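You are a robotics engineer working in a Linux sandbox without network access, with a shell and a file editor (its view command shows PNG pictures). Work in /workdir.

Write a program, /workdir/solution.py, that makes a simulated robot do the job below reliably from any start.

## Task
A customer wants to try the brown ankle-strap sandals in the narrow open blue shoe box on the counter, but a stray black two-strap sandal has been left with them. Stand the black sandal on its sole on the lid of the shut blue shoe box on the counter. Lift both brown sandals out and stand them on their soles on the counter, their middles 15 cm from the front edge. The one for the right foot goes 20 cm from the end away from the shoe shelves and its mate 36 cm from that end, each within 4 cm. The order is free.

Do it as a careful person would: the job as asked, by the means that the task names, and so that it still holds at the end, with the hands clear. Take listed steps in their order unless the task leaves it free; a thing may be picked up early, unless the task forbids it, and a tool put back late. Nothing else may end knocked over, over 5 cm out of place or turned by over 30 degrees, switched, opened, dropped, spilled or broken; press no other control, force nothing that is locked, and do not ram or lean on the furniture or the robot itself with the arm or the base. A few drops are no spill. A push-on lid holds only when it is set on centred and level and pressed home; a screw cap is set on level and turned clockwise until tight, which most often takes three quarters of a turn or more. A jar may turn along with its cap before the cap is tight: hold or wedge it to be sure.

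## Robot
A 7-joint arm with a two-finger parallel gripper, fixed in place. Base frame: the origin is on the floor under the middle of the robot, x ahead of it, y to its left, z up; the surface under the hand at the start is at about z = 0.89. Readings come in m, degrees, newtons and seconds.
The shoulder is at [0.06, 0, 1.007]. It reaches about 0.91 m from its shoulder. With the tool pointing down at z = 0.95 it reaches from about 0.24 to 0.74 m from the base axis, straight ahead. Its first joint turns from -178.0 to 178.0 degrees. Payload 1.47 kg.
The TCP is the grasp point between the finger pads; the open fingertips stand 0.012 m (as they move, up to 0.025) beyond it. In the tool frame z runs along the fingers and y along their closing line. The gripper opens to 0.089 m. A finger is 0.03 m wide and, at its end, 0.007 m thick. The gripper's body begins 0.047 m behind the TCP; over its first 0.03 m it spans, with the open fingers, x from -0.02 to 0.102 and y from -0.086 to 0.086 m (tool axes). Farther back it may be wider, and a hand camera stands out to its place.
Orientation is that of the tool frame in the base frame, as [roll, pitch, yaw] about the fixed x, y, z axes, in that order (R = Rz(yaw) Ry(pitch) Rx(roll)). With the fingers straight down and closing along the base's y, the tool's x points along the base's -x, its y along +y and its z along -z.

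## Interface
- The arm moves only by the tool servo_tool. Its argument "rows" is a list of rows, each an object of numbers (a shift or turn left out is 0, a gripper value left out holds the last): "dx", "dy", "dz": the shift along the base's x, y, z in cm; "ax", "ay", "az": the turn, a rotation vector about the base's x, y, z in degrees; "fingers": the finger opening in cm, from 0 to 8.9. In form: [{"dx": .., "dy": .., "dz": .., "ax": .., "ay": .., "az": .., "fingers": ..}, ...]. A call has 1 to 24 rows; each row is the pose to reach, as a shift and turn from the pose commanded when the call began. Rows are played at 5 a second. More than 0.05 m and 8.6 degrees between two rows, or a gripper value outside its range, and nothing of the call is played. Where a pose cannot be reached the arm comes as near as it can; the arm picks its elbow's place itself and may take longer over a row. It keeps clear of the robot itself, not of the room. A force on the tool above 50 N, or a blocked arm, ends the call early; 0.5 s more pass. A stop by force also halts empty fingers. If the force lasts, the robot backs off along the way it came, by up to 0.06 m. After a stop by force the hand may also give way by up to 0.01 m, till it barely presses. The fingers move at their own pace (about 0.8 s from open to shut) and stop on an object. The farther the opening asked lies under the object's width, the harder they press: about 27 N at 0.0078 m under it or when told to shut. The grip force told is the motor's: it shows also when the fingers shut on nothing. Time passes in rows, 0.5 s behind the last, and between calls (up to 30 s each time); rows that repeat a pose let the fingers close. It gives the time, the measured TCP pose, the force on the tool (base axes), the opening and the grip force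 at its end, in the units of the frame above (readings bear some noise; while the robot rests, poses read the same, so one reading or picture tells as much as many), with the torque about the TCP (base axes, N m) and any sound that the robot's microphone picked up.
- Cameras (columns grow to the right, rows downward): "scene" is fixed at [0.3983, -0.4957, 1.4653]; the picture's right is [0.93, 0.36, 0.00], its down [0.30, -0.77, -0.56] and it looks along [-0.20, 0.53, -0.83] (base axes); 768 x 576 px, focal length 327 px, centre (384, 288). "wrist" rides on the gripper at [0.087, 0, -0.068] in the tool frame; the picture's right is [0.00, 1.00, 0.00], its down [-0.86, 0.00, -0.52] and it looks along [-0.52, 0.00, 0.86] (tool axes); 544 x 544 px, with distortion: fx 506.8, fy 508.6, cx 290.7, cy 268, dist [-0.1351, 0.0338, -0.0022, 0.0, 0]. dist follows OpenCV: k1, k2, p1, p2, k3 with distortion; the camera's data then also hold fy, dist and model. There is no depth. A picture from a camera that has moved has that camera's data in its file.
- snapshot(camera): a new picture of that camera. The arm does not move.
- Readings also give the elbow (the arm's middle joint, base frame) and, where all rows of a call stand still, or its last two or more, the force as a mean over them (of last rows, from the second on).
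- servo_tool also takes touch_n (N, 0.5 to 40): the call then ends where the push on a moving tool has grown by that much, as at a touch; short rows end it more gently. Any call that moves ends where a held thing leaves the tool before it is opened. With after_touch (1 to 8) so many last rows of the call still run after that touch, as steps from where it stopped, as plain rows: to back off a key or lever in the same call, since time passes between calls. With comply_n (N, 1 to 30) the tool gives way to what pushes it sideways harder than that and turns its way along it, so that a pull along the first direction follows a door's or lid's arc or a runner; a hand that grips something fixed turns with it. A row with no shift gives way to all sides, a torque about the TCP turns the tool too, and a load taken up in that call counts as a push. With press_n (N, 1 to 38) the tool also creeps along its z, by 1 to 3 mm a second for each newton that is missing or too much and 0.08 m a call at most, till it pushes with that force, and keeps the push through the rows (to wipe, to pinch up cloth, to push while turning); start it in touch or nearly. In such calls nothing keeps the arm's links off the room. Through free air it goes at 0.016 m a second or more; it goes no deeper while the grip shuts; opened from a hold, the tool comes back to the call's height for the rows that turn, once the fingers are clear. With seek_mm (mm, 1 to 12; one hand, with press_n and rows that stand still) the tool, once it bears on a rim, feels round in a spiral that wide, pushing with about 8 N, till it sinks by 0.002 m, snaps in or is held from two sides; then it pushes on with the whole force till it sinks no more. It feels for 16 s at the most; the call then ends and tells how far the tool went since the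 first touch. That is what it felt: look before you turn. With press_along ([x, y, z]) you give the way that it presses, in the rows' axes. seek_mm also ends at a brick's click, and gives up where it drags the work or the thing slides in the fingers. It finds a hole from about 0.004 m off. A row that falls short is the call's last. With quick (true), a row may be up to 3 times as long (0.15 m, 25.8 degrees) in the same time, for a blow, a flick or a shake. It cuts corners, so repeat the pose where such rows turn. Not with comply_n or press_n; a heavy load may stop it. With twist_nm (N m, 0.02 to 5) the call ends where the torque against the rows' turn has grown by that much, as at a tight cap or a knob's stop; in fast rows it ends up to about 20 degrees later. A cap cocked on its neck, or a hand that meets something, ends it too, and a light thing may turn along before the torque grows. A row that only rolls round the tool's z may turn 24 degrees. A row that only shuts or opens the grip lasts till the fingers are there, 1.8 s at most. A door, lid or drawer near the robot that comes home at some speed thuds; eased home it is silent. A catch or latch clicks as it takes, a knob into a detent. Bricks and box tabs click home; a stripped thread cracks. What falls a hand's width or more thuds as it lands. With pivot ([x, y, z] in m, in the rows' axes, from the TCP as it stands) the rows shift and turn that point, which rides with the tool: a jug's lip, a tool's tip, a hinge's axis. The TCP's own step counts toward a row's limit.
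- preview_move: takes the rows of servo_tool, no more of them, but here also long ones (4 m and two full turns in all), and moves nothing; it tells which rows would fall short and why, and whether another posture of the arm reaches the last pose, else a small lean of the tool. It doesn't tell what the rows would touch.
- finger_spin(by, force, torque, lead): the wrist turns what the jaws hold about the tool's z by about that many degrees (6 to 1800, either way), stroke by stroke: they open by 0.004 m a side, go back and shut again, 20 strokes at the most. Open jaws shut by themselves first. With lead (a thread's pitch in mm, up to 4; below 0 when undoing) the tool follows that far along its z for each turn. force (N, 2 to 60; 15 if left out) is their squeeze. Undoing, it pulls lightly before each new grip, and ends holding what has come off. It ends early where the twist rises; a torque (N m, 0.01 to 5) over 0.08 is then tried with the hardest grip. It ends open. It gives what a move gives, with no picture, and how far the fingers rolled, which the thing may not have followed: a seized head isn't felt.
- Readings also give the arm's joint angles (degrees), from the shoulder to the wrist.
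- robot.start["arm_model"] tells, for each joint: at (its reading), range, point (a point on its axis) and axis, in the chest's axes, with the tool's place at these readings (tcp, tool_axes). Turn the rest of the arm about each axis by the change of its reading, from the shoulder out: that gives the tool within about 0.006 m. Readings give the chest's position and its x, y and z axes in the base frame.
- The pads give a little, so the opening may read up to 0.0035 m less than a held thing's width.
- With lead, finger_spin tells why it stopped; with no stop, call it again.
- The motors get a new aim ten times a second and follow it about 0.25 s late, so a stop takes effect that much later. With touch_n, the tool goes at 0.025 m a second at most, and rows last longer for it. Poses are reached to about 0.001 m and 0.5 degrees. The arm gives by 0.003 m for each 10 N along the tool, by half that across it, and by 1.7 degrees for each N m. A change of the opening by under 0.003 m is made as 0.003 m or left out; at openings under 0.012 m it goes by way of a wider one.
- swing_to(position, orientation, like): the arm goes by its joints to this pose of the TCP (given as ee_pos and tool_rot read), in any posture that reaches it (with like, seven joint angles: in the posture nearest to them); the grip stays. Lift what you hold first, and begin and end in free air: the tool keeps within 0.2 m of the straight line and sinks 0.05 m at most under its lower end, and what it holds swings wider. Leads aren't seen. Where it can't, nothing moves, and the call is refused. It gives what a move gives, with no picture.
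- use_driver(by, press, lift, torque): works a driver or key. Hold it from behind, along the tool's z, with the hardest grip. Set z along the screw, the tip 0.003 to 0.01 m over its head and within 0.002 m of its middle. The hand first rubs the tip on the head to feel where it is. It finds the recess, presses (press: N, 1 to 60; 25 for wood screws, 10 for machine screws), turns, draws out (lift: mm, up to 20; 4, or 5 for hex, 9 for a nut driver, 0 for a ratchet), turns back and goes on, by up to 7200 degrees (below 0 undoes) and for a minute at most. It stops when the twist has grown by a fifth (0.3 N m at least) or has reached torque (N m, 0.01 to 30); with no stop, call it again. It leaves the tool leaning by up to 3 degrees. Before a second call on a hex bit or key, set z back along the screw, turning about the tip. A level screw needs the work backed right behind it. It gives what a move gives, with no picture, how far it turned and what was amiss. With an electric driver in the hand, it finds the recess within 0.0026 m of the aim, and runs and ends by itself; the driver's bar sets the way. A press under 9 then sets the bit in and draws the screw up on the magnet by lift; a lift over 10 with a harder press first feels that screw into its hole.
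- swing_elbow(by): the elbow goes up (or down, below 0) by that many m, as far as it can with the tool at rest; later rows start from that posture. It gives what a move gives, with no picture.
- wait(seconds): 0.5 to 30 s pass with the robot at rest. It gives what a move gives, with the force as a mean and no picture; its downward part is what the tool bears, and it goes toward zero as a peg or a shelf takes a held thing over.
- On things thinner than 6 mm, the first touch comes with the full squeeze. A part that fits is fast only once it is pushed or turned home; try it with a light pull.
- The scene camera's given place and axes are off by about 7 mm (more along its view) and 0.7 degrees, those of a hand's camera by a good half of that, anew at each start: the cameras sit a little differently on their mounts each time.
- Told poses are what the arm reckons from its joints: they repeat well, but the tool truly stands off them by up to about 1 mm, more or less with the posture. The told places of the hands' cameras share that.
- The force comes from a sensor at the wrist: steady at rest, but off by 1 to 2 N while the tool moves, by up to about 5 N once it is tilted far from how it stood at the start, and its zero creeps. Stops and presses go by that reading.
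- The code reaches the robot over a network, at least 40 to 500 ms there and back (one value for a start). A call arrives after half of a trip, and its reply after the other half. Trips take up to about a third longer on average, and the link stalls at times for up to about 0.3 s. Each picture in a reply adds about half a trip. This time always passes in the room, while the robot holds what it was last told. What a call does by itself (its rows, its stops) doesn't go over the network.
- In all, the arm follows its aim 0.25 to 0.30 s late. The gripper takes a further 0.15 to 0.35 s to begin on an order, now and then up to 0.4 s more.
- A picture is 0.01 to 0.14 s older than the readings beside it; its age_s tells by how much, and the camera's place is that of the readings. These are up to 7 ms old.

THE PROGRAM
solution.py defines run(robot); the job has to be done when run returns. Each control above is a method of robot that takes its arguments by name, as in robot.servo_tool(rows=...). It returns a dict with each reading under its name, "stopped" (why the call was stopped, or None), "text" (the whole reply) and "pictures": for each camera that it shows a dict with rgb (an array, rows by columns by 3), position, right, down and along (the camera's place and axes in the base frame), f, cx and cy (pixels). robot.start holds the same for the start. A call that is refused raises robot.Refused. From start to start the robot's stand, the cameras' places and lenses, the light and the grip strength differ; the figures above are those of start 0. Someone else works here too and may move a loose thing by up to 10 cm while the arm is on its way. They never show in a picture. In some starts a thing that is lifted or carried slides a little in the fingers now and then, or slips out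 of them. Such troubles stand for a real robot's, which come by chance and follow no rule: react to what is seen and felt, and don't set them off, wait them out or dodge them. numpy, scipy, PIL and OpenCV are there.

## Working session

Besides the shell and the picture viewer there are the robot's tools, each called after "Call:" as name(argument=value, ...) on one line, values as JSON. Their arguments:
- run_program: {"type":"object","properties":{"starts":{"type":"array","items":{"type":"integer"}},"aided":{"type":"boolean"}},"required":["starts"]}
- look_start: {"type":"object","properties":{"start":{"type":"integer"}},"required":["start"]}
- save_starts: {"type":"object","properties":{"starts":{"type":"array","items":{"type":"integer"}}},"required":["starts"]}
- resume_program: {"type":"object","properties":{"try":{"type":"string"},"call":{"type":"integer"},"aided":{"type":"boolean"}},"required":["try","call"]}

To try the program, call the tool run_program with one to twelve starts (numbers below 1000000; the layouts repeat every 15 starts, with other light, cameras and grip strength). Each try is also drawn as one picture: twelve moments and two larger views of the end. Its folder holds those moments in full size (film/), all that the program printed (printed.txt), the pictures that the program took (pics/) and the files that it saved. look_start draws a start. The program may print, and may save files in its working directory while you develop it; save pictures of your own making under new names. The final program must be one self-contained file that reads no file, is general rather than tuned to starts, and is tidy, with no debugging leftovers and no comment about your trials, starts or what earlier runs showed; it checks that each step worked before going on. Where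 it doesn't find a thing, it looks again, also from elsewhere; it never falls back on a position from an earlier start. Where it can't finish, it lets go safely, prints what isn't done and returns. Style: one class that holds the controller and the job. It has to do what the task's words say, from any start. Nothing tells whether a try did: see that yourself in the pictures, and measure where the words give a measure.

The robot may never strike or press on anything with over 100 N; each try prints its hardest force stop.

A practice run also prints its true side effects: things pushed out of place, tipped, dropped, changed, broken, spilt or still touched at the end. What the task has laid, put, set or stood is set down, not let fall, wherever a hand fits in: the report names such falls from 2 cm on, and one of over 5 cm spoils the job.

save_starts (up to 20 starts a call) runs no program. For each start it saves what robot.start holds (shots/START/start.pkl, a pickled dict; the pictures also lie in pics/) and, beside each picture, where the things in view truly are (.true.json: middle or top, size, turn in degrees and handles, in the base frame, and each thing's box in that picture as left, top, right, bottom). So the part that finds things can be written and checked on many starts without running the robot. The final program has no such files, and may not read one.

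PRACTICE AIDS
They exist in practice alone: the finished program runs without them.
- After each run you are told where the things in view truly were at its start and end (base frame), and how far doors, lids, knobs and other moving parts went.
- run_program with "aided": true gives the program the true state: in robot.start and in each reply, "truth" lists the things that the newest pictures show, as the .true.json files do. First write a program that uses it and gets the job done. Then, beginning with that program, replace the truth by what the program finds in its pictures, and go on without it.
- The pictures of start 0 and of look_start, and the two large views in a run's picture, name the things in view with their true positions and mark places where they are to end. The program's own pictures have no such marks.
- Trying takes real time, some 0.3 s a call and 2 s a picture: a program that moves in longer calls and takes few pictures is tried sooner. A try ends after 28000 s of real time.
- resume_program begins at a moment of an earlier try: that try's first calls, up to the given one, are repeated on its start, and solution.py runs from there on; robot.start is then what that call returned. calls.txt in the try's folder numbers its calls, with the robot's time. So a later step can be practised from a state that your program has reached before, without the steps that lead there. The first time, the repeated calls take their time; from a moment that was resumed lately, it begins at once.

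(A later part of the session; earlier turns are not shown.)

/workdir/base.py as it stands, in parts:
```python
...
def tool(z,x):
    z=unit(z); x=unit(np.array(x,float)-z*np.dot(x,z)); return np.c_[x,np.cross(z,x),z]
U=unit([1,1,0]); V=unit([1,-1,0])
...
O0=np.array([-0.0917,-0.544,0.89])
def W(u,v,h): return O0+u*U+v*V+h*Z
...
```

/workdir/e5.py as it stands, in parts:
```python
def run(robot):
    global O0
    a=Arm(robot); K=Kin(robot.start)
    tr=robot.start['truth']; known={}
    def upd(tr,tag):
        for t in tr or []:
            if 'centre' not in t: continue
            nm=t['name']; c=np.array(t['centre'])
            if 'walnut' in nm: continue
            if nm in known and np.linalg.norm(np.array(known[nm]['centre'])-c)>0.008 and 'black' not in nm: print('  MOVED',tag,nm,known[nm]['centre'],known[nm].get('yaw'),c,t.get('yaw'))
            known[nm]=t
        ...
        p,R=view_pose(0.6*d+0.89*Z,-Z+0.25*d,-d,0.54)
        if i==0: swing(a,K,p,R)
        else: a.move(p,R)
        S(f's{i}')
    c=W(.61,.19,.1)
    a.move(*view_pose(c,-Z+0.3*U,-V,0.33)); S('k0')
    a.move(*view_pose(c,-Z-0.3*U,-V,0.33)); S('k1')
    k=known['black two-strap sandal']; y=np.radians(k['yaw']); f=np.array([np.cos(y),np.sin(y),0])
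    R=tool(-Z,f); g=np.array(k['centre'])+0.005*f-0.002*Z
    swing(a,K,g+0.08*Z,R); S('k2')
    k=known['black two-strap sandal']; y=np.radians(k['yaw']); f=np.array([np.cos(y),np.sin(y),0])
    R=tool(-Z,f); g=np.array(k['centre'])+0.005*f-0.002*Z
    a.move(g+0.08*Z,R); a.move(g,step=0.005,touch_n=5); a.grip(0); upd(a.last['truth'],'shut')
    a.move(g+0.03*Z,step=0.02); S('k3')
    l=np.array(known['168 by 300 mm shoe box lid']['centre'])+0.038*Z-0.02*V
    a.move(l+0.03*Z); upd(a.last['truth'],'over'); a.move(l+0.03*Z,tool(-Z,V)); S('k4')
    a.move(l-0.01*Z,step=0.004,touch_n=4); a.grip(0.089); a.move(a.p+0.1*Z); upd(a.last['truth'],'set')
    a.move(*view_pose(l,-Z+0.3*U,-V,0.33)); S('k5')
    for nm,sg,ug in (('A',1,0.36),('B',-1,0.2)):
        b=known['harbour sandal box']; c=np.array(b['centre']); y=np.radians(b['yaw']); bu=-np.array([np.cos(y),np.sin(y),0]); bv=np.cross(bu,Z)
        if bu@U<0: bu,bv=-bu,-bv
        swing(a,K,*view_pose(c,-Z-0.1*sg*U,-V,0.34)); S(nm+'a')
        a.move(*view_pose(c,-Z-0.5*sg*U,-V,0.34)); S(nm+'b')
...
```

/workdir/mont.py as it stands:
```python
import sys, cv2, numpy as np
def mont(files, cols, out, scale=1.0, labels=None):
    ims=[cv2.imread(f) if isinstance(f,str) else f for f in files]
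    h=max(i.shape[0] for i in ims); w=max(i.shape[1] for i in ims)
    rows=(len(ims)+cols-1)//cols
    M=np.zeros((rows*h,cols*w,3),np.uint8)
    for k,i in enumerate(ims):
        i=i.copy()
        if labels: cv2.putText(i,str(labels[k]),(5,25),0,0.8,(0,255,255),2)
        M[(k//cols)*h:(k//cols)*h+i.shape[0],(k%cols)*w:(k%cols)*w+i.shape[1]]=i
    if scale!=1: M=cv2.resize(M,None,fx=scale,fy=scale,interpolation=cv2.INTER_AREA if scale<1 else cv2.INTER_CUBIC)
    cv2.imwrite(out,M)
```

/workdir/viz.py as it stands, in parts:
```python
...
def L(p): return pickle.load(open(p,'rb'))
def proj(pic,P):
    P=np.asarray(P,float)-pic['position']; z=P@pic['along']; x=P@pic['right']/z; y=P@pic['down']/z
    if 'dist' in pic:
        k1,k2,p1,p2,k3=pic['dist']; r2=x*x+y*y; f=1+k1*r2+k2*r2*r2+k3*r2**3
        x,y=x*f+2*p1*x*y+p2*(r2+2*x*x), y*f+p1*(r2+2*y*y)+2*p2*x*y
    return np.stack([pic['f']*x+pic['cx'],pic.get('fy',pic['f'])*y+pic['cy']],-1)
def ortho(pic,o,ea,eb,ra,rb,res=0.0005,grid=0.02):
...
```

View /workdir/v/b.png

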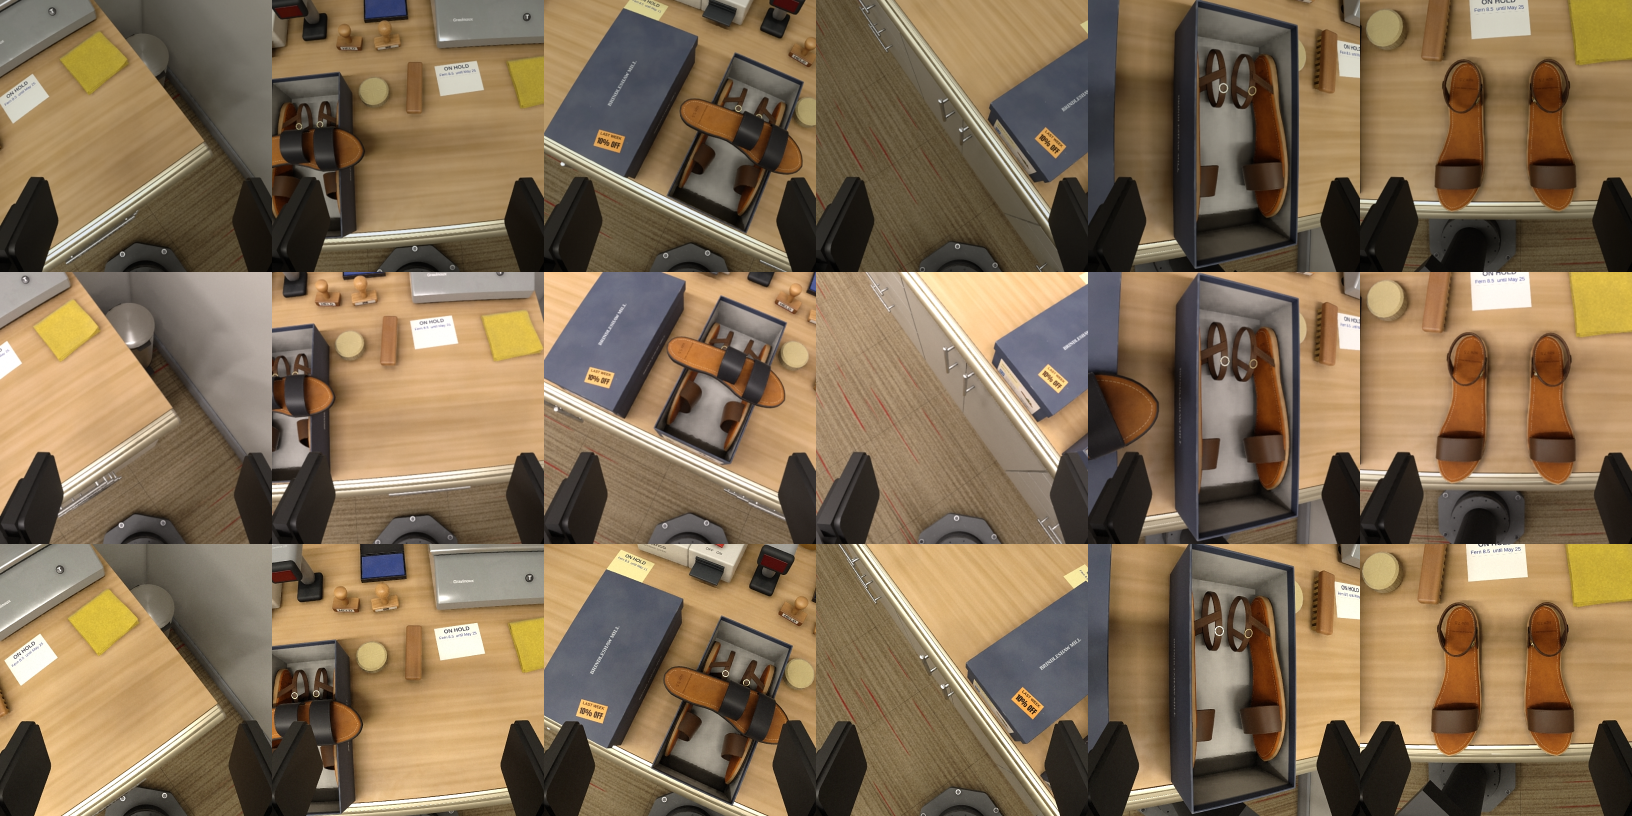

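```bash
cd /workdir
python3 - <<'E'
s=open('e5.py').read()
s=s.replace("def run(robot):\n    global O0\n","import builtins\ndef print(*a): builtins.print(*a,file=open('log.txt','a'))\ndef run(robot):\n    global O0\n")
s=s.replace("R=tool(-Z,f); g=np.array","R=tool(-Z+0.0*V,f); g=np.array").replace("+0.038*Z-0.02*V","+0.038*Z-0.055*V-0.02*U")
open('e5.py','w').write(s)
E
cat base.py e5.py > solution.py
```

```text
(no output)
```

Call:
run_program(starts=[7,8,9,10,11,12,13,14,15,16], aided=true)

```text
start 7: the program ran to its end; ended at 112 s after 71 calls; force stops 0; side effects: none; picture: runs/007_start7/film.png
truly, at the start (base frame, m): black two-strap sandal middle [0.51, -0.283, 1.016], turned -135.0 degrees; 168 by 300 mm shoe box lid middle [0.679, -0.113, 0.974], turned -135.0 degrees; walnut ankle-strap sandal middle [0.48, -0.313, 0.931], turned 135.0 degrees; stock counter top [0.933, -0.141, 0.89], turned -135.0 degrees; walnut ankle-strap sandal middle [0.539, -0.254, 0.931], turned 135.0 degrees; old sale sticker middle [0.578, -0.06, 0.988], turned -125.0 degrees; harbour sandal box middle [0.509, -0.283, 0.94], turned -135.0 degrees
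truly, at the end (base frame, m): black two-strap sandal middle [0.621, -0.087, 1.014], turned -46.0 degrees; 168 by 300 mm shoe box lid middle [0.679, -0.113, 0.974], turned -135.0 degrees; walnut ankle-strap sandal middle [0.296, -0.432, 0.916], turned 131.0 degrees; stock counter top [0.933, -0.141, 0.89], turned -135.0 degrees; walnut ankle-strap sandal middle [0.194, -0.535, 0.916], turned 138.0 degrees; dust cloth middle [0.255, -0.742, 0.893], its own corners [[0.247, -0.657, 0.891], [0.242, -0.66, 0.893], [0.244, -0.663, 0.894], [0.25, -0.662, 0.896]], 27% lying open; new hold card middle [0.4, -0.626, 0.89], turned -131.0 degrees; crepe suede brush middle [0.456, -0.534, 0.905], turned -51.0 degrees
truly, parts that move: printer power switch turns from -12 (shut) to 12 (open) degrees: 12 at the start, 12 to 12 on the way, 12 at the end; print key slides from 0 (shut) to 3 (open) mm: -0 at the start, -0 to -0 on the way, -0 at the end; clear key slides from 0 (shut) to 3 (open) mm: -0 at the start, -0 to -0 on the way, -0 at the end; markdown dial turns from -45 (shut) to 45 (open) degrees: -45 at the start, -45 to -45 on the way, -45 at the end; top care unit drawer slides from 0 (shut) to 465 (open) mm: 0 at the start, 0 to 0 on the way, 0 at the end; parcel scale tare button slides from 0 (shut) to 2 (open) mm: -0 at the start, -0 to -0 on the way, -0 at the end

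start 8: the program ran to its end; ended at 114 s after 71 calls; force stops 0; side effects: none; picture: runs/007_start8/film.png
truly, at the start (base frame, m): black two-strap sandal middle [0.58, -0.283, 1.016], turned -135.0 degrees; 168 by 300 mm shoe box lid middle [0.75, -0.113, 0.974], turned -135.0 degrees; walnut ankle-strap sandal middle [0.551, -0.313, 0.931], turned 135.0 degrees; stock counter top [1.004, -0.141, 0.89], turned -135.0 degrees; walnut ankle-strap sandal middle [0.61, -0.254, 0.931], turned 135.0 degrees
truly, at the end (base frame, m): black two-strap sandal middle [0.692, -0.086, 1.014], turned -46.0 degrees; 168 by 300 mm shoe box lid middle [0.75, -0.113, 0.974], turned -135.0 degrees; walnut ankle-strap sandal middle [0.364, -0.434, 0.916], turned 130.0 degrees; stock counter top [1.004, -0.141, 0.89], turned -135.0 degrees; walnut ankle-strap sandal middle [0.262, -0.536, 0.916], turned 138.0 degrees; dust cloth middle [0.325, -0.742, 0.893], its own corners [[0.317, -0.657, 0.891], [0.313, -0.66, 0.893], [0.315, -0.663, 0.894], [0.321, -0.662, 0.896]], 27% lying open; new hold card middle [0.47, -0.626, 0.89], turned -131.0 degrees; crepe suede brush middle [0.527, -0.534, 0.905], turned -51.0 degrees
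truly, parts that move: top care unit drawer slides from 0 (shut) to 465 (open) mm: 0 at the start, 0 to 0 on the way, 0 at the end; parcel scale tare button slides from 0 (shut) to 2 (open) mm: -0 at the start, -0 to -0 on the way, -0 at the end

start 9: the program ran to its end; ended at 126 s after 71 calls; force stops 0; side effects: none; picture: runs/007_start9/film.png
truly, at the start (base frame, m): black two-strap sandal middle [0.474, -0.247, 1.016], turned -135.0 degrees; 168 by 300 mm shoe box lid middle [0.643, -0.078, 0.974], turned -135.0 degrees; walnut ankle-strap sandal middle [0.445, -0.277, 0.931], turned 135.0 degrees; stock counter top [0.898, -0.106, 0.89], turned -135.0 degrees; walnut ankle-strap sandal middle [0.504, -0.219, 0.931], turned 135.0 degrees; harbour sandal box middle [0.474, -0.247, 0.94], turned -135.0 degrees; crepe suede brush middle [0.421, -0.498, 0.905], turned -51.0 degrees; foam applicator middle [0.484, -0.435, 0.903]
truly, at the end (base frame, m): black two-strap sandal middle [0.585, -0.054, 1.014], turned -43.0 degrees; 168 by 300 mm shoe box lid middle [0.643, -0.078, 0.974], turned -135.0 degrees; walnut ankle-strap sandal middle [0.26, -0.398, 0.916], turned 130.0 degrees; stock counter top [0.898, -0.106, 0.89], turned -135.0 degrees; walnut ankle-strap sandal middle [0.157, -0.499, 0.916], turned 138.0 degrees; dust cloth middle [0.219, -0.707, 0.893], its own corners [[0.211, -0.622, 0.891], [0.207, -0.625, 0.893], [0.209, -0.627, 0.894], [0.215, -0.626, 0.896]], 27% lying open; new hold card middle [0.364, -0.59, 0.89], turned -131.0 degrees; crepe suede brush middle [0.421, -0.498, 0.905], turned -51.0 degrees; parcel scale tare button middle [0.326, -0.786, 0.954], slid to -0.0 (shut 0.0, open 0.002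)
truly, parts that move: printer power switch turns from -12 (shut) to 12 (open) degrees: 12 at the start, 12 to 12 on the way, 12 at the end; print key slides from 0 (shut) to 3 (open) mm: -0 at the start, -0 to -0 on the way, -0 at the end; markdown dial turns from -45 (shut) to 45 (open) degrees: -45 at the start, -45 to -45 on the way, -45 at the end; parcel scale tare button slides from 0 (shut) to 2 (open) mm: -0 at the start, -0 to -0 on the way, -0 at the end; top care unit drawer slides from 0 (shut) to 465 (open) mm: 0 at the start, 0 to 0 on the way, 0 at the end

start 10: the program ran to its end; ended at 151 s after 71 calls; force stops 0; side effects: none; picture: runs/007_start10/film.png
truly, at the start (base frame, m): black two-strap sandal middle [0.51, -0.283, 1.016], turned -135.0 degrees; 168 by 300 mm shoe box lid middle [0.679, -0.113, 0.974], turned -135.0 degrees; walnut ankle-strap sandal middle [0.48, -0.313, 0.931], turned 135.0 degrees; stock counter top [0.933, -0.141, 0.89], turned -135.0 degrees; walnut ankle-strap sandal middle [0.539, -0.254, 0.931], turned 135.0 degrees; old sale sticker middle [0.578, -0.06, 0.988], turned -125.0 degrees; fern sandal box middle [0.679, -0.113, 0.938], turned -135.0 degrees
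truly, at the end (base frame, m): black two-strap sandal middle [0.621, -0.088, 1.014], turned -44.0 degrees; 168 by 300 mm shoe box lid middle [0.679, -0.113, 0.974], turned -135.0 degrees; walnut ankle-strap sandal middle [0.294, -0.434, 0.916], turned 131.0 degrees; stock counter top [0.933, -0.141, 0.89], turned -135.0 degrees; walnut ankle-strap sandal middle [0.18, -0.543, 0.916], turned 129.0 degrees; dust cloth middle [0.255, -0.742, 0.893], its own corners [[0.247, -0.657, 0.891], [0.242, -0.66, 0.893], [0.244, -0.663, 0.894], [0.25, -0.662, 0.896]], 27% lying open; new hold card middle [0.4, -0.626, 0.89], turned -131.0 degrees; crepe suede brush middle [0.456, -0.534, 0.905], turned -51.0 degrees
truly, parts that move: printer power switch turns from -12 (shut) to 12 (open) degrees: 12 at the start, 12 to 12 on the way, 12 at the end; print key slides from 0 (shut) to 3 (open) mm: -0 at the start, -0 to -0 on the way, -0 at the end; markdown dial turns from -45 (shut) to 45 (open) degrees: -45 at the start, -45 to -45 on the way, -45 at the end; clear key slides from 0 (shut) to 3 (open) mm: -0 at the start, -0 to -0 on the way, -0 at the end; top care unit drawer slides from 0 (shut) to 465 (open) mm: 0 at the start, 0 to 0 on the way, 0 at the end; parcel scale tare button slides from 0 (shut) to 2 (open) mm: -0 at the start, -0 to -0 on the way, -0 at the end

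start 11: the program ran to its end; ended at 113 s after 71 calls; force stops 0; side effects: none; picture: runs/007_start11/film.png
truly, at the start (base frame, m): black two-strap sandal middle [0.58, -0.283, 1.016], turned -135.0 degrees; 168 by 300 mm shoe box lid middle [0.75, -0.113, 0.974], turned -135.0 degrees; walnut ankle-strap sandal middle [0.551, -0.313, 0.931], turned 135.0 degrees; stock counter top [1.004, -0.141, 0.89], turned -135.0 degrees; walnut ankle-strap sandal middle [0.61, -0.254, 0.931], turned 135.0 degrees; old sale sticker middle [0.649, -0.06, 0.988], turned -125.0 degrees
truly, at the end (base frame, m): black two-strap sandal middle [0.69, -0.086, 1.014], turned -46.0 degrees; 168 by 300 mm shoe box lid middle [0.75, -0.113, 0.974], turned -135.0 degrees; walnut ankle-strap sandal middle [0.364, -0.434, 0.916], turned 130.0 degrees; stock counter top [1.004, -0.141, 0.89], turned -135.0 degrees; walnut ankle-strap sandal middle [0.262, -0.536, 0.916], turned 138.0 degrees; dust cloth middle [0.325, -0.742, 0.893], its own corners [[0.317, -0.657, 0.891], [0.313, -0.66, 0.893], [0.315, -0.663, 0.894], [0.321, -0.662, 0.896]], 27% lying open; new hold card middle [0.47, -0.626, 0.89], turned -131.0 degrees; crepe suede brush middle [0.527, -0.534, 0.905], turned -51.0 degrees
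truly, parts that move: printer power switch turns from -12 (shut) to 12 (open) degrees: 12 at the start, 12 to 12 on the way, 12 at the end; print key slides from 0 (shut) to 3 (open) mm: -0 at the start, -0 to -0 on the way, -0 at the end; markdown dial turns from -45 (shut) to 45 (open) degrees: -45 at the start, -45 to -45 on the way, -45 at the end; clear key slides from 0 (shut) to 3 (open) mm: -0 at the start, -0 to -0 on the way, -0 at the end; top care unit drawer slides from 0 (shut) to 465 (open) mm: 0 at the start, 0 to 0 on the way, 0 at the end; parcel scale tare button slides from 0 (shut) to 2 (open) mm: -0 at the start, -0 to -0 on the way, -0 at the end

start 12: the program ran to its end; ended at 147 s after 71 calls; force stops 0; side effects: none; picture: runs/007_start12/film.png
truly, at the start (base frame, m): black two-strap sandal middle [0.51, -0.283, 1.016], turned -135.0 degrees; 168 by 300 mm shoe box lid middle [0.679, -0.113, 0.974], turned -135.0 degrees; walnut ankle-strap sandal middle [0.48, -0.313, 0.931], turned 135.0 degrees; stock counter top [0.933, -0.141, 0.89], turned -135.0 degrees; walnut ankle-strap sandal middle [0.539, -0.254, 0.931], turned 135.0 degrees; old sale sticker middle [0.578, -0.06, 0.988], turned -125.0 degrees; harbour sandal box middle [0.509, -0.283, 0.94], turned -135.0 degrees; fern sandal box middle [0.679, -0.113, 0.938], turned -135.0 degrees
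truly, at the end (base frame, m): black two-strap sandal middle [0.622, -0.086, 1.014], turned -46.0 degrees; 168 by 300 mm shoe box lid middle [0.679, -0.113, 0.974], turned -135.0 degrees; walnut ankle-strap sandal middle [0.296, -0.433, 0.916], turned 131.0 degrees; stock counter top [0.933, -0.141, 0.89], turned -135.0 degrees; walnut ankle-strap sandal middle [0.193, -0.535, 0.916], turned 137.0 degrees; dust cloth middle [0.255, -0.742, 0.893], its own corners [[0.246, -0.657, 0.891], [0.242, -0.661, 0.893], [0.244, -0.663, 0.894], [0.25, -0.662, 0.896]], 27% lying open; new hold card middle [0.4, -0.626, 0.89], turned -131.0 degrees; crepe suede brush middle [0.456, -0.534, 0.905], turned -51.0 degrees; top care unit drawer middle [0.34, -0.51, 0.761], slid to 0.0 (shut 0.0, open 0.465)
truly, parts that move: printer power switch turns from -12 (shut) to 12 (open) degrees: 12 at the start, 12 to 12 on the way, 12 at the end; print key slides from 0 (shut) to 3 (open) mm: -0 at the start, -0 to -0 on the way, -0 at the end; top care unit drawer slides from 0 (shut) to 465 (open) mm: 0 at the start, 0 to 0 on the way, 0 at the end; markdown dial turns from -45 (shut) to 45 (open) degrees: -45 at the start, -45 to -45 on the way, -45 at the end; clear key slides from 0 (shut) to 3 (open) mm: -0 at the start, -0 to -0 on the way, -0 at the end; second care unit drawer slides from 0 (shut) to 465 (open) mm: 0 at the start, 0 to 0 on the way, 0 at the end; parcel scale tare button slides from 0 (shut) to 2 (open) mm: -0 at the start, -0 to -0 on the way, -0 at the end

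start 13: the program ran to its end; ended at 113 s after 71 calls; force stops 0; side effects: none; picture: runs/007_start13/film.png
truly, at the start (base frame, m): black two-strap sandal middle [0.58, -0.283, 1.016], turned -135.0 degrees; 168 by 300 mm shoe box lid middle [0.75, -0.113, 0.974], turned -135.0 degrees; walnut ankle-strap sandal middle [0.551, -0.313, 0.931], turned 135.0 degrees; stock counter top [1.004, -0.141, 0.89], turned -135.0 degrees; walnut ankle-strap sandal middle [0.61, -0.254, 0.931], turned 135.0 degrees; harbour sandal box middle [0.58, -0.283, 0.94], turned -135.0 degrees; crepe suede brush middle [0.527, -0.534, 0.905], turned -51.0 degrees; foam applicator middle [0.591, -0.47, 0.903]; new hold card middle [0.47, -0.626, 0.89], turned -131.0 degrees
truly, at the end (base frame, m): black two-strap sandal middle [0.692, -0.086, 1.014], turned -46.0 degrees; 168 by 300 mm shoe box lid middle [0.75, -0.113, 0.974], turned -135.0 degrees; walnut ankle-strap sandal middle [0.366, -0.433, 0.916], turned 130.0 degrees; stock counter top [1.004, -0.141, 0.89], turned -135.0 degrees; walnut ankle-strap sandal middle [0.262, -0.535, 0.916], turned 139.0 degrees; dust cloth middle [0.325, -0.742, 0.893], its own corners [[0.317, -0.657, 0.891], [0.313, -0.66, 0.893], [0.315, -0.663, 0.894], [0.321, -0.662, 0.896]], 27% lying open; new hold card middle [0.47, -0.626, 0.89], turned -131.0 degrees; crepe suede brush middle [0.527, -0.534, 0.905], turned -51.0 degrees; top care unit drawer middle [0.411, -0.51, 0.761], slid to 0.0 (shut 0.0, open 0.465)
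truly, parts that move: print key slides from 0 (shut) to 3 (open) mm: -0 at the start, -0 to -0 on the way, -0 at the end; top care unit drawer slides from 0 (shut) to 465 (open) mm: 0 at the start, 0 to 0 on the way, 0 at the end; markdown dial turns from -45 (shut) to 45 (open) degrees: -45 at the start, -45 to -45 on the way, -45 at the end; second care unit drawer slides from 0 (shut) to 465 (open) mm: 0 at the start, 0 to 0 on the way, 0 at the end; parcel scale tare button slides from 0 (shut) to 2 (open) mm: -0 at the start, -0 to -0 on the way, -0 at the end

start 14: the program ran to its end; ended at 141 s after 71 calls; force stops 0; side effects: none; picture: runs/007_start14/film.png
truly, at the start (base frame, m): black two-strap sandal middle [0.58, -0.283, 1.016], turned -135.0 degrees; 168 by 300 mm shoe box lid middle [0.75, -0.113, 0.974], turned -135.0 degrees; walnut ankle-strap sandal middle [0.551, -0.313, 0.931], turned 135.0 degrees; stock counter top [1.004, -0.141, 0.89], turned -135.0 degrees; walnut ankle-strap sandal middle [0.61, -0.254, 0.931], turned 135.0 degrees
truly, at the end (base frame, m): black two-strap sandal middle [0.691, -0.086, 1.014], turned -46.0 degrees; 168 by 300 mm shoe box lid middle [0.75, -0.113, 0.974], turned -135.0 degrees; walnut ankle-strap sandal middle [0.367, -0.432, 0.916], turned 131.0 degrees; stock counter top [1.004, -0.141, 0.89], turned -135.0 degrees; walnut ankle-strap sandal middle [0.264, -0.534, 0.916], turned 139.0 degrees; dust cloth middle [0.325, -0.742, 0.893], its own corners [[0.317, -0.657, 0.891], [0.313, -0.66, 0.893], [0.315, -0.663, 0.894], [0.321, -0.662, 0.896]], 27% lying open; new hold card middle [0.47, -0.626, 0.89], turned -131.0 degrees; crepe suede brush middle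 [0.527, -0.534, 0.905], turned -51.0 degrees
truly, parts that move: printer power switch turns from -12 (shut) to 12 (open) degrees: 12 at the start, 12 to 12 on the way, 12 at the end; print key slides from 0 (shut) to 3 (open) mm: -0 at the start, -0 to -0 on the way, -0 at the end; top care unit drawer slides from 0 (shut) to 465 (open) mm: 0 at the start, 0 to 0 on the way, 0 at the end; parcel scale tare button slides from 0 (shut) to 2 (open) mm: -0 at the start, -0 to -0 on the way, -0 at the end

start 15: the program ran to its end; ended at 115 s after 71 calls; force stops 0; side effects: none; picture: runs/007_start15/film.png
truly, at the start (base frame, m): black two-strap sandal middle [0.474, -0.248, 1.016], turned -135.0 degrees; 168 by 300 mm shoe box lid middle [0.643, -0.078, 0.974], turned -135.0 degrees; walnut ankle-strap sandal middle [0.445, -0.277, 0.931], turned 135.0 degrees; stock counter top [0.898, -0.106, 0.89], turned -135.0 degrees; walnut ankle-strap sandal middle [0.504, -0.219, 0.931], turned 135.0 degrees; harbour sandal box middle [0.474, -0.247, 0.94], turned -135.0 degrees; crepe suede brush middle [0.421, -0.499, 0.905], turned -51.0 degrees; foam applicator middle [0.484, -0.435, 0.903]; new hold card middle [0.364, -0.59, 0.89], turned -131.0 degrees; VOID stamp middle [0.552, -0.552, 0.929], turned -130.0 degrees; old sale sticker middle [0.543, -0.025, 0.988], turned -125.0 degrees
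truly, at the end (base frame, m): black two-strap sandal middle [0.584, -0.051, 1.014], turned -46.0 degrees; 168 by 300 mm shoe box lid middle [0.643, -0.078, 0.974], turned -135.0 degrees; walnut ankle-strap sandal middle [0.258, -0.398, 0.916], turned 130.0 degrees; stock counter top [0.898, -0.106, 0.89], turned -135.0 degrees; walnut ankle-strap sandal middle [0.157, -0.499, 0.916], turned 138.0 degrees; dust cloth middle [0.219, -0.707, 0.893], its own corners [[0.211, -0.622, 0.891], [0.206, -0.625, 0.893], [0.209, -0.627, 0.894], [0.215, -0.626, 0.896]], 27% lying open; new hold card middle [0.364, -0.59, 0.89], turned -131.0 degrees; crepe suede brush middle [0.421, -0.499, 0.905], turned -51.0 degrees
truly, parts that move: printer power switch turns from -12 (shut) to 12 (open) degrees: 12 at the start, 12 to 12 on the way, 12 at the end; print key slides from 0 (shut) to 3 (open) mm: -0 at the start, -0 to -0 on the way, -0 at the end; parcel scale tare button slides from 0 (shut) to 2 (open) mm: -0 at the start, -0 to -0 on the way, -0 at the end; top care unit drawer slides from 0 (shut) to 465 (open) mm: 0 at the start, 0 to 0 on the way, 0 at the end

start 16: the program ran to its end; ended at 115 s after 71 calls; force stops 0; side effects: none; picture: runs/007_start16/film.png
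truly, at the start (base frame, m): black two-strap sandal middle [0.51, -0.283, 1.016], turned -135.0 degrees; 168 by 300 mm shoe box lid middle [0.679, -0.113, 0.974], turned -135.0 degrees; walnut ankle-strap sandal middle [0.48, -0.313, 0.931], turned 135.0 degrees; stock counter top [0.933, -0.141, 0.89], turned -135.0 degrees; walnut ankle-strap sandal middle [0.539, -0.254, 0.931], turned 135.0 degrees; harbour sandal box middle [0.509, -0.283, 0.94], turned -135.0 degrees; old sale sticker middle [0.578, -0.06, 0.988], turned -125.0 degrees; foam applicator middle [0.52, -0.47, 0.903]; crepe suede brush middle [0.456, -0.534, 0.905], turned -51.0 degrees; new hold card middle [0.4, -0.626, 0.89], turned -131.0 degrees
truly, at the end (base frame, m): black two-strap sandal middle [0.621, -0.086, 1.014], turned -46.0 degrees; 168 by 300 mm shoe box lid middle [0.679, -0.113, 0.974], turned -135.0 degrees; walnut ankle-strap sandal middle [0.296, -0.432, 0.916], turned 131.0 degrees; stock counter top [0.933, -0.141, 0.89], turned -135.0 degrees; walnut ankle-strap sandal middle [0.192, -0.534, 0.916], turned 138.0 degrees; dust cloth middle [0.255, -0.742, 0.893], its own corners [[0.247, -0.657, 0.891], [0.242, -0.66, 0.893], [0.244, -0.663, 0.894], [0.25, -0.662, 0.896]], 27% lying open; new hold card middle [0.4, -0.626, 0.89], turned -131.0 degrees; crepe suede brush middle [0.456, -0.534, 0.905], turned -51.0 degrees; parcel scale tare button middle [0.362, -0.821, 0.954], slid to -0.0 (shut 0.0, open 0.002)
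truly, parts that move: print key slides from 0 (shut) to 3 (open) mm: -0 at the start, -0 to -0 on the way, -0 at the end; markdown dial turns from -45 (shut) to 45 (open) degrees: -45 at the start, -45 to -45 on the way, -45 at the end; parcel scale tare button slides from 0 (shut) to 2 (open) mm: -0 at the start, -0 to -0 on the way, -0 at the end; top care unit drawer slides from 0 (shut) to 465 (open) mm: 0 at the start, 0 to 0 on the way, 0 at the end
```

```bash
cd /workdir; grep -hE "STOP|MOVED|refused|no ik" runs/007_start*/log.txt | cut -c1-200; grep -E "^(B1|B2|carry|touch)" runs/007_start10/log.txt | cut -c1-150 | tail -4; python3 -c "
from viz import *
O=np.array([-0.0917,-0.544,0.89])
pic=L('runs/004_start0/k0.pkl'); c=W(.61,.19,.1)
a=ortho(pic,c+0.011*Z,-U,-V,(-.13,.13),(-.05,.05),0.00018,0.01)
pic=L('runs/004_start0/k1.pkl')
b=ortho(pic,c,-U,-Z,(-.13,.13),(-.065,.02),0.00018,0.01)
pic=L('runs/006_start3/e0.pkl'); t=[t for t in pic['truth'] if 'walnut' in t['name']][0]; y=np.radians(t['yaw']); f=np.array([np.cos(y),np.sin(y),0]); print(t)
c2=ortho(pic,np.array(t['centre'])-0.016*Z,f,np.cross(f,Z),(-.13,.13),(-.05,.05),0.00018,0.01)
cv2.imwrite('v/a.png',np.vstack([a,c2]))
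"
```

```text
  STOP None err 0.0332 0.1 ['out of reach, approached as far as the arm can: row 3 (row 3: the arm is stretched; short by 0.034 m and 0.0 degrees)']
  STOP None err 0.0342 0.2 ['out of reach, approached as far as the arm can: row 3 (row 3: the arm is stretched; short by 0.034 m and 0.0 degrees)']
  STOP None err 0.0341 0.2 ['out of reach, approached as far as the arm can: row 3 (row 3: the arm is stretched; short by 0.034 m and 0.0 degrees)']
  STOP None err 0.0386 0.1 ['out of reach, approached as far as the arm can: row 2 (row 2: the arm is stretched; short by 0.006 m and 0.0 degrees)']
B1 118.6 w 0.0332 27.6 Fz -1.3 b 0.826 0.131 0.124 y-44 t0 | w 0.350 0.144 0.026 y131 t0 | w 0.650 0.191 0.144 y140 t76
carry 121.6 w 0.0332 27.2 Fz -1.2 b 0.826 0.131 0.124 y-44 t0 | w 0.350 0.144 0.026 y131 t0 | w 0.429 0.143 0.146 y140 t76
B2 125.0 w 0.0328 27.8 Fz -3.7 b 0.826 0.131 0.124 y-44 t0 | w 0.350 0.144 0.026 y131 t0 | w 0.193 0.141 0.089 y131 t9
touch 130.2 w 0.0325 28.3 Fz -3.5 b 0.826 0.131 0.124 y-44 t0 | w 0.350 0.144 0.026 y131 t0 | w 0.194 0.142 0.038 y134 t9
{'name': 'walnut ankle-strap sandal', 'centre': [0.26, -0.397, 0.916], 'size': [0.251, 0.082, 0.052], 'yaw': 131.0, 'tilt': 0, 'foot_top_z': [0.89, 0.942]}
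```

View /workdir/v/a.png

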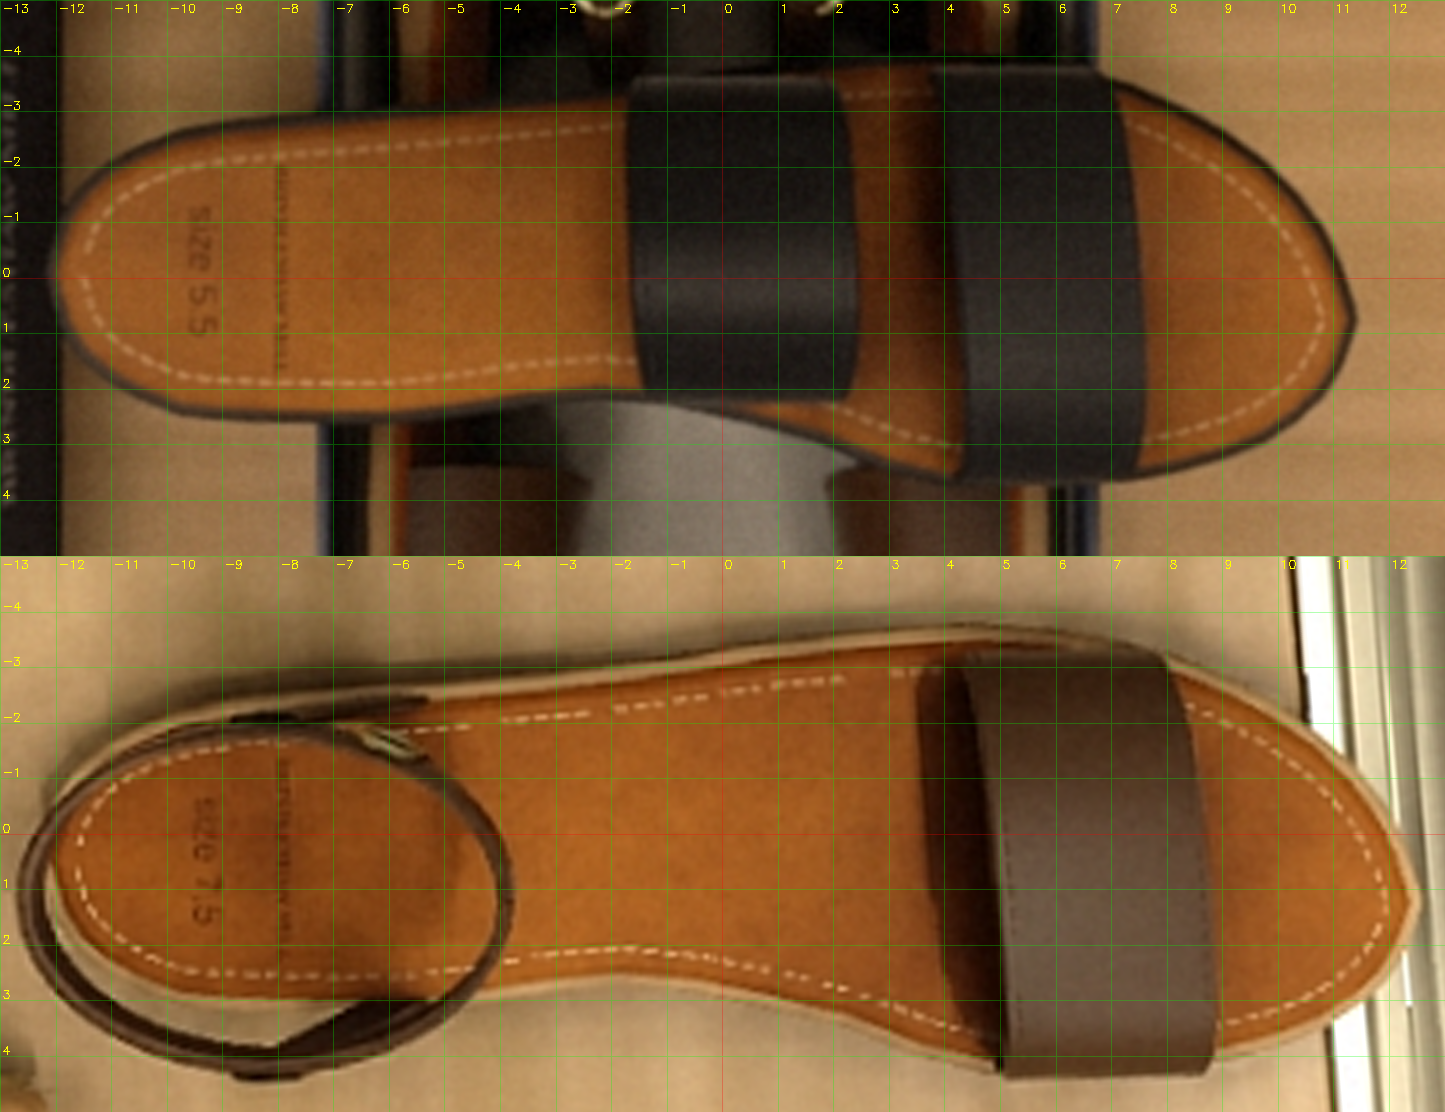

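```bash
cd /workdir; mkdir -p src; cat > dev_shape.py <<'E'
from viz import *
from types import SimpleNamespace as NS
OUT=np.array([(-.5,-.012,-.012),(-.485,.032,-.052),(-.445,.071,-.089),(-.405,.093,-.107),(-.324,.109,-.115),(-.243,.115,-.115),(-.162,.121,-.109),(-.081,.130,-.101),(0,.140,-.105),(.081,.152,-.126),(.162,.160,-.150),(.243,.156,-.162),(.324,.134,-.160),(.405,.091,-.138),(.445,.055,-.115),(.485,0,-.073),(.5,-.04,-.04)])
def grids(kind,P,step=0.004):
    L=P['L']; n=int(L/step)
    s=-.5*np.cos(np.linspace(0,np.pi,n))*0.35+0.65*np.linspace(-.5,.5,n)
    x=s*L; lat=np.interp(s,OUT[:,0],OUT[:,1])*L*P['ws']; med=np.interp(s,OUT[:,0],OUT[:,2])*L*P['ws']
    top=np.interp(s,[-.25,.1,.3,.5],[P['zh'],P['zf'],P['zf'],P['zt']]); bot=np.interp(s,[.3,.5],[0,P['zt']-P['zf']])
    t=np.linspace(0,1,int(.065/step))[None,:,None]
    G=[]
    inset=np.minimum(.0015,(lat-med)/2)
    a=np.c_[x,med+inset,top][:,None]; b=np.c_[x,lat-inset,top][:,None]; G.append(('bed',a+(b-a)*t,False))
    a=np.c_[x,lat,bot][:,None]; b=np.c_[x,med,bot][:,None]; G.append(('under',a+(b-a)*t,False))
    t=np.linspace(0,1,4)[None,:,None]
    a=np.c_[np.r_[x,x[::-1]],np.r_[med,lat[::-1]],np.r_[bot,bot[::-1]]][:,None]; b=a.copy(); b[:,0,2]=np.r_[top,top[::-1]]
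    G.append(('edge',a+(b-a)*t,False))
    for k in P['straps']:
        x0,w,yl,ym,h0,h1,sk,ex=[P[k+q] for q in ('x','w','l','m','h0','h1','sk','ex')]
        th=np.linspace(0,np.pi,int(.12/step))[:,None]; t=np.linspace(0,1,int(w/step)+1)[None]
        y=(yl+ym)/2+(yl-ym)/2*np.sign(np.cos(th))*abs(np.cos(th))**ex+0*t
        z=P['zf']+(h0+(h1-h0)*t-P['zf'])*np.sin(th)**ex
        G.append(('strap',np.stack([x0+(t-.5)*w-sk*y,y,z],-1),True))
    if kind=='brown':
        th=np.linspace(0,2*np.pi,int(.22/step))[:,None]; t=np.linspace(-.5,.5,3)[None]
        G.append(('strap',np.stack([P['rx']+P['ra']*np.cos(th)+0*t,P['ry']+P['rb']*np.sin(th)+0*t,P['rz']+P['rs']*np.cos(th)+.009*t],-1),True))
        u=np.linspace(0,1,10)[:,None]
        for sg in (1,-1):
            G.append(('strap',np.stack([P['px']+(P['px1']-P['px'])*u+.011*t,P['ry']+sg*(.029+(P['rb']-.029)*u)+0*t,.012+(P['rz']-.012)*u+0*t],-1),True))
    return G
BR=dict(L=.249,ws=1,zh=.015,zf=.009,zt=.010,straps='a',ax=.059,aw=.036,al=.039,am=-.040,ah0=.040,ah1=.034,ask=.07,aex=.85,rx=-.0775,ry=-.001,ra=.04,rb=.028,rz=.046,rs=.0015,px=-.066,px1=-.083)
BK=dict(L=.235,ws=1,zh=.014,zf=.009,zt=.010,straps='ab',ax=.056,aw=.031,al=.038,am=-.038,ah0=.038,ah1=.033,ask=.07,aex=.85,bx=.006,bw=.035,bl=.035,bm=-.025,bh0=.051,bh1=.047,bsk=.05,bex=.85)
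def draw(pic,G,p,R,sc=2,mir=1,im=None):
    if im is None: im=cv2.resize(np.ascontiguousarray(pic['rgb'][...,::-1]),None,fx=sc,fy=sc,interpolation=cv2.INTER_CUBIC); im=(255*(im/255.)**0.75).astype(np.uint8)
    for nm,g,_ in G:
        if nm=='edge': continue
        for line in (g[:,0],g[:,-1]):
            uv=(proj(pic,(line*[1,mir,1])@R.T+p)+.5)*sc-.5
            cv2.polylines(im,[np.round(uv*16).astype(np.int32)],False,{'bed':(0,255,0),'under':(255,128,0),'strap':(0,255,255)}[nm],1,cv2.LINE_AA,4)
    return im
E
python3 -c "
from viz import *
for i in range(0,20,3):
    d=pickle.load(open(f'shots/{i}/start.pkl','rb')); w=d['pictures']['wrist']; R=Rot.from_euler('xyz',d['tool_rot'],degrees=True).as_matrix()
    print(R.T@(w['position']-d['ee_pos']),R.T@w['along'],R.T@w['right'],w['f'],w['fy'],w['cx'],w['cy'],w['dist'],w['rgb'].shape)
ims=[cv2.resize((255*(L(f'runs/003_start0/{n}.pkl')['rgb'][300:,:,::-1]/255.)**0.5).astype(np.uint8),None,fx=2.5,fy=2.5,interpolation=cv2.INTER_CUBIC) for n in ('w9','w4')]
cv2.imwrite('v/a.png',np.vstack(ims))
"
```

```text
[ 0.087   0.0006 -0.0684] [-0.5166 -0.0002  0.8562] [0.0007 1.     0.0006] 506.8 508.6 290.7 268.0 [-0.1351  0.0338 -0.0022  0.      0.    ] (544, 544, 3)
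[ 0.0866  0.0008 -0.0684] [-0.5153 -0.0005  0.857 ] [0.0005 1.     0.0009] 506.8 508.6 290.7 268.0 [-0.1351  0.0338 -0.0022  0.      0.    ] (544, 544, 3)
[ 0.0867  0.0008 -0.0685] [-0.5169  0.0009  0.856 ] [-0.0006  1.     -0.0014] 506.8 508.6 290.7 268.0 [-0.1351  0.0338 -0.0022  0.      0.    ] (544, 544, 3)
[ 0.0872  0.0006 -0.0683] [-0.5172 -0.0001  0.8559] [-0.0001  1.      0.0001] 506.8 508.6 290.7 268.0 [-0.1351  0.0338 -0.0022  0.      0.    ] (544, 544, 3)
[ 0.0866  0.001  -0.0682] [-0.516  -0.0008  0.8566] [-0.0003  1.      0.0008] 506.8 508.6 290.7 268.0 [-0.1351  0.0338 -0.0022  0.      0.    ] (544, 544, 3)
[ 0.0855  0.0006 -0.0677] [-0.5162  0.0018  0.8564] [ 0.0007  1.     -0.0017] 506.8 508.6 290.7 268.0 [-0.1351  0.0338 -0.0022  0.      0.    ] (544, 544, 3)
[ 0.0871 -0.0005 -0.0684] [-0.5171 -0.0008  0.8559] [-0.0001  1.      0.0008] 506.8 508.6 290.7 268.0 [-0.1351  0.0338 -0.0022  0.      0.    ] (544, 544, 3)
```

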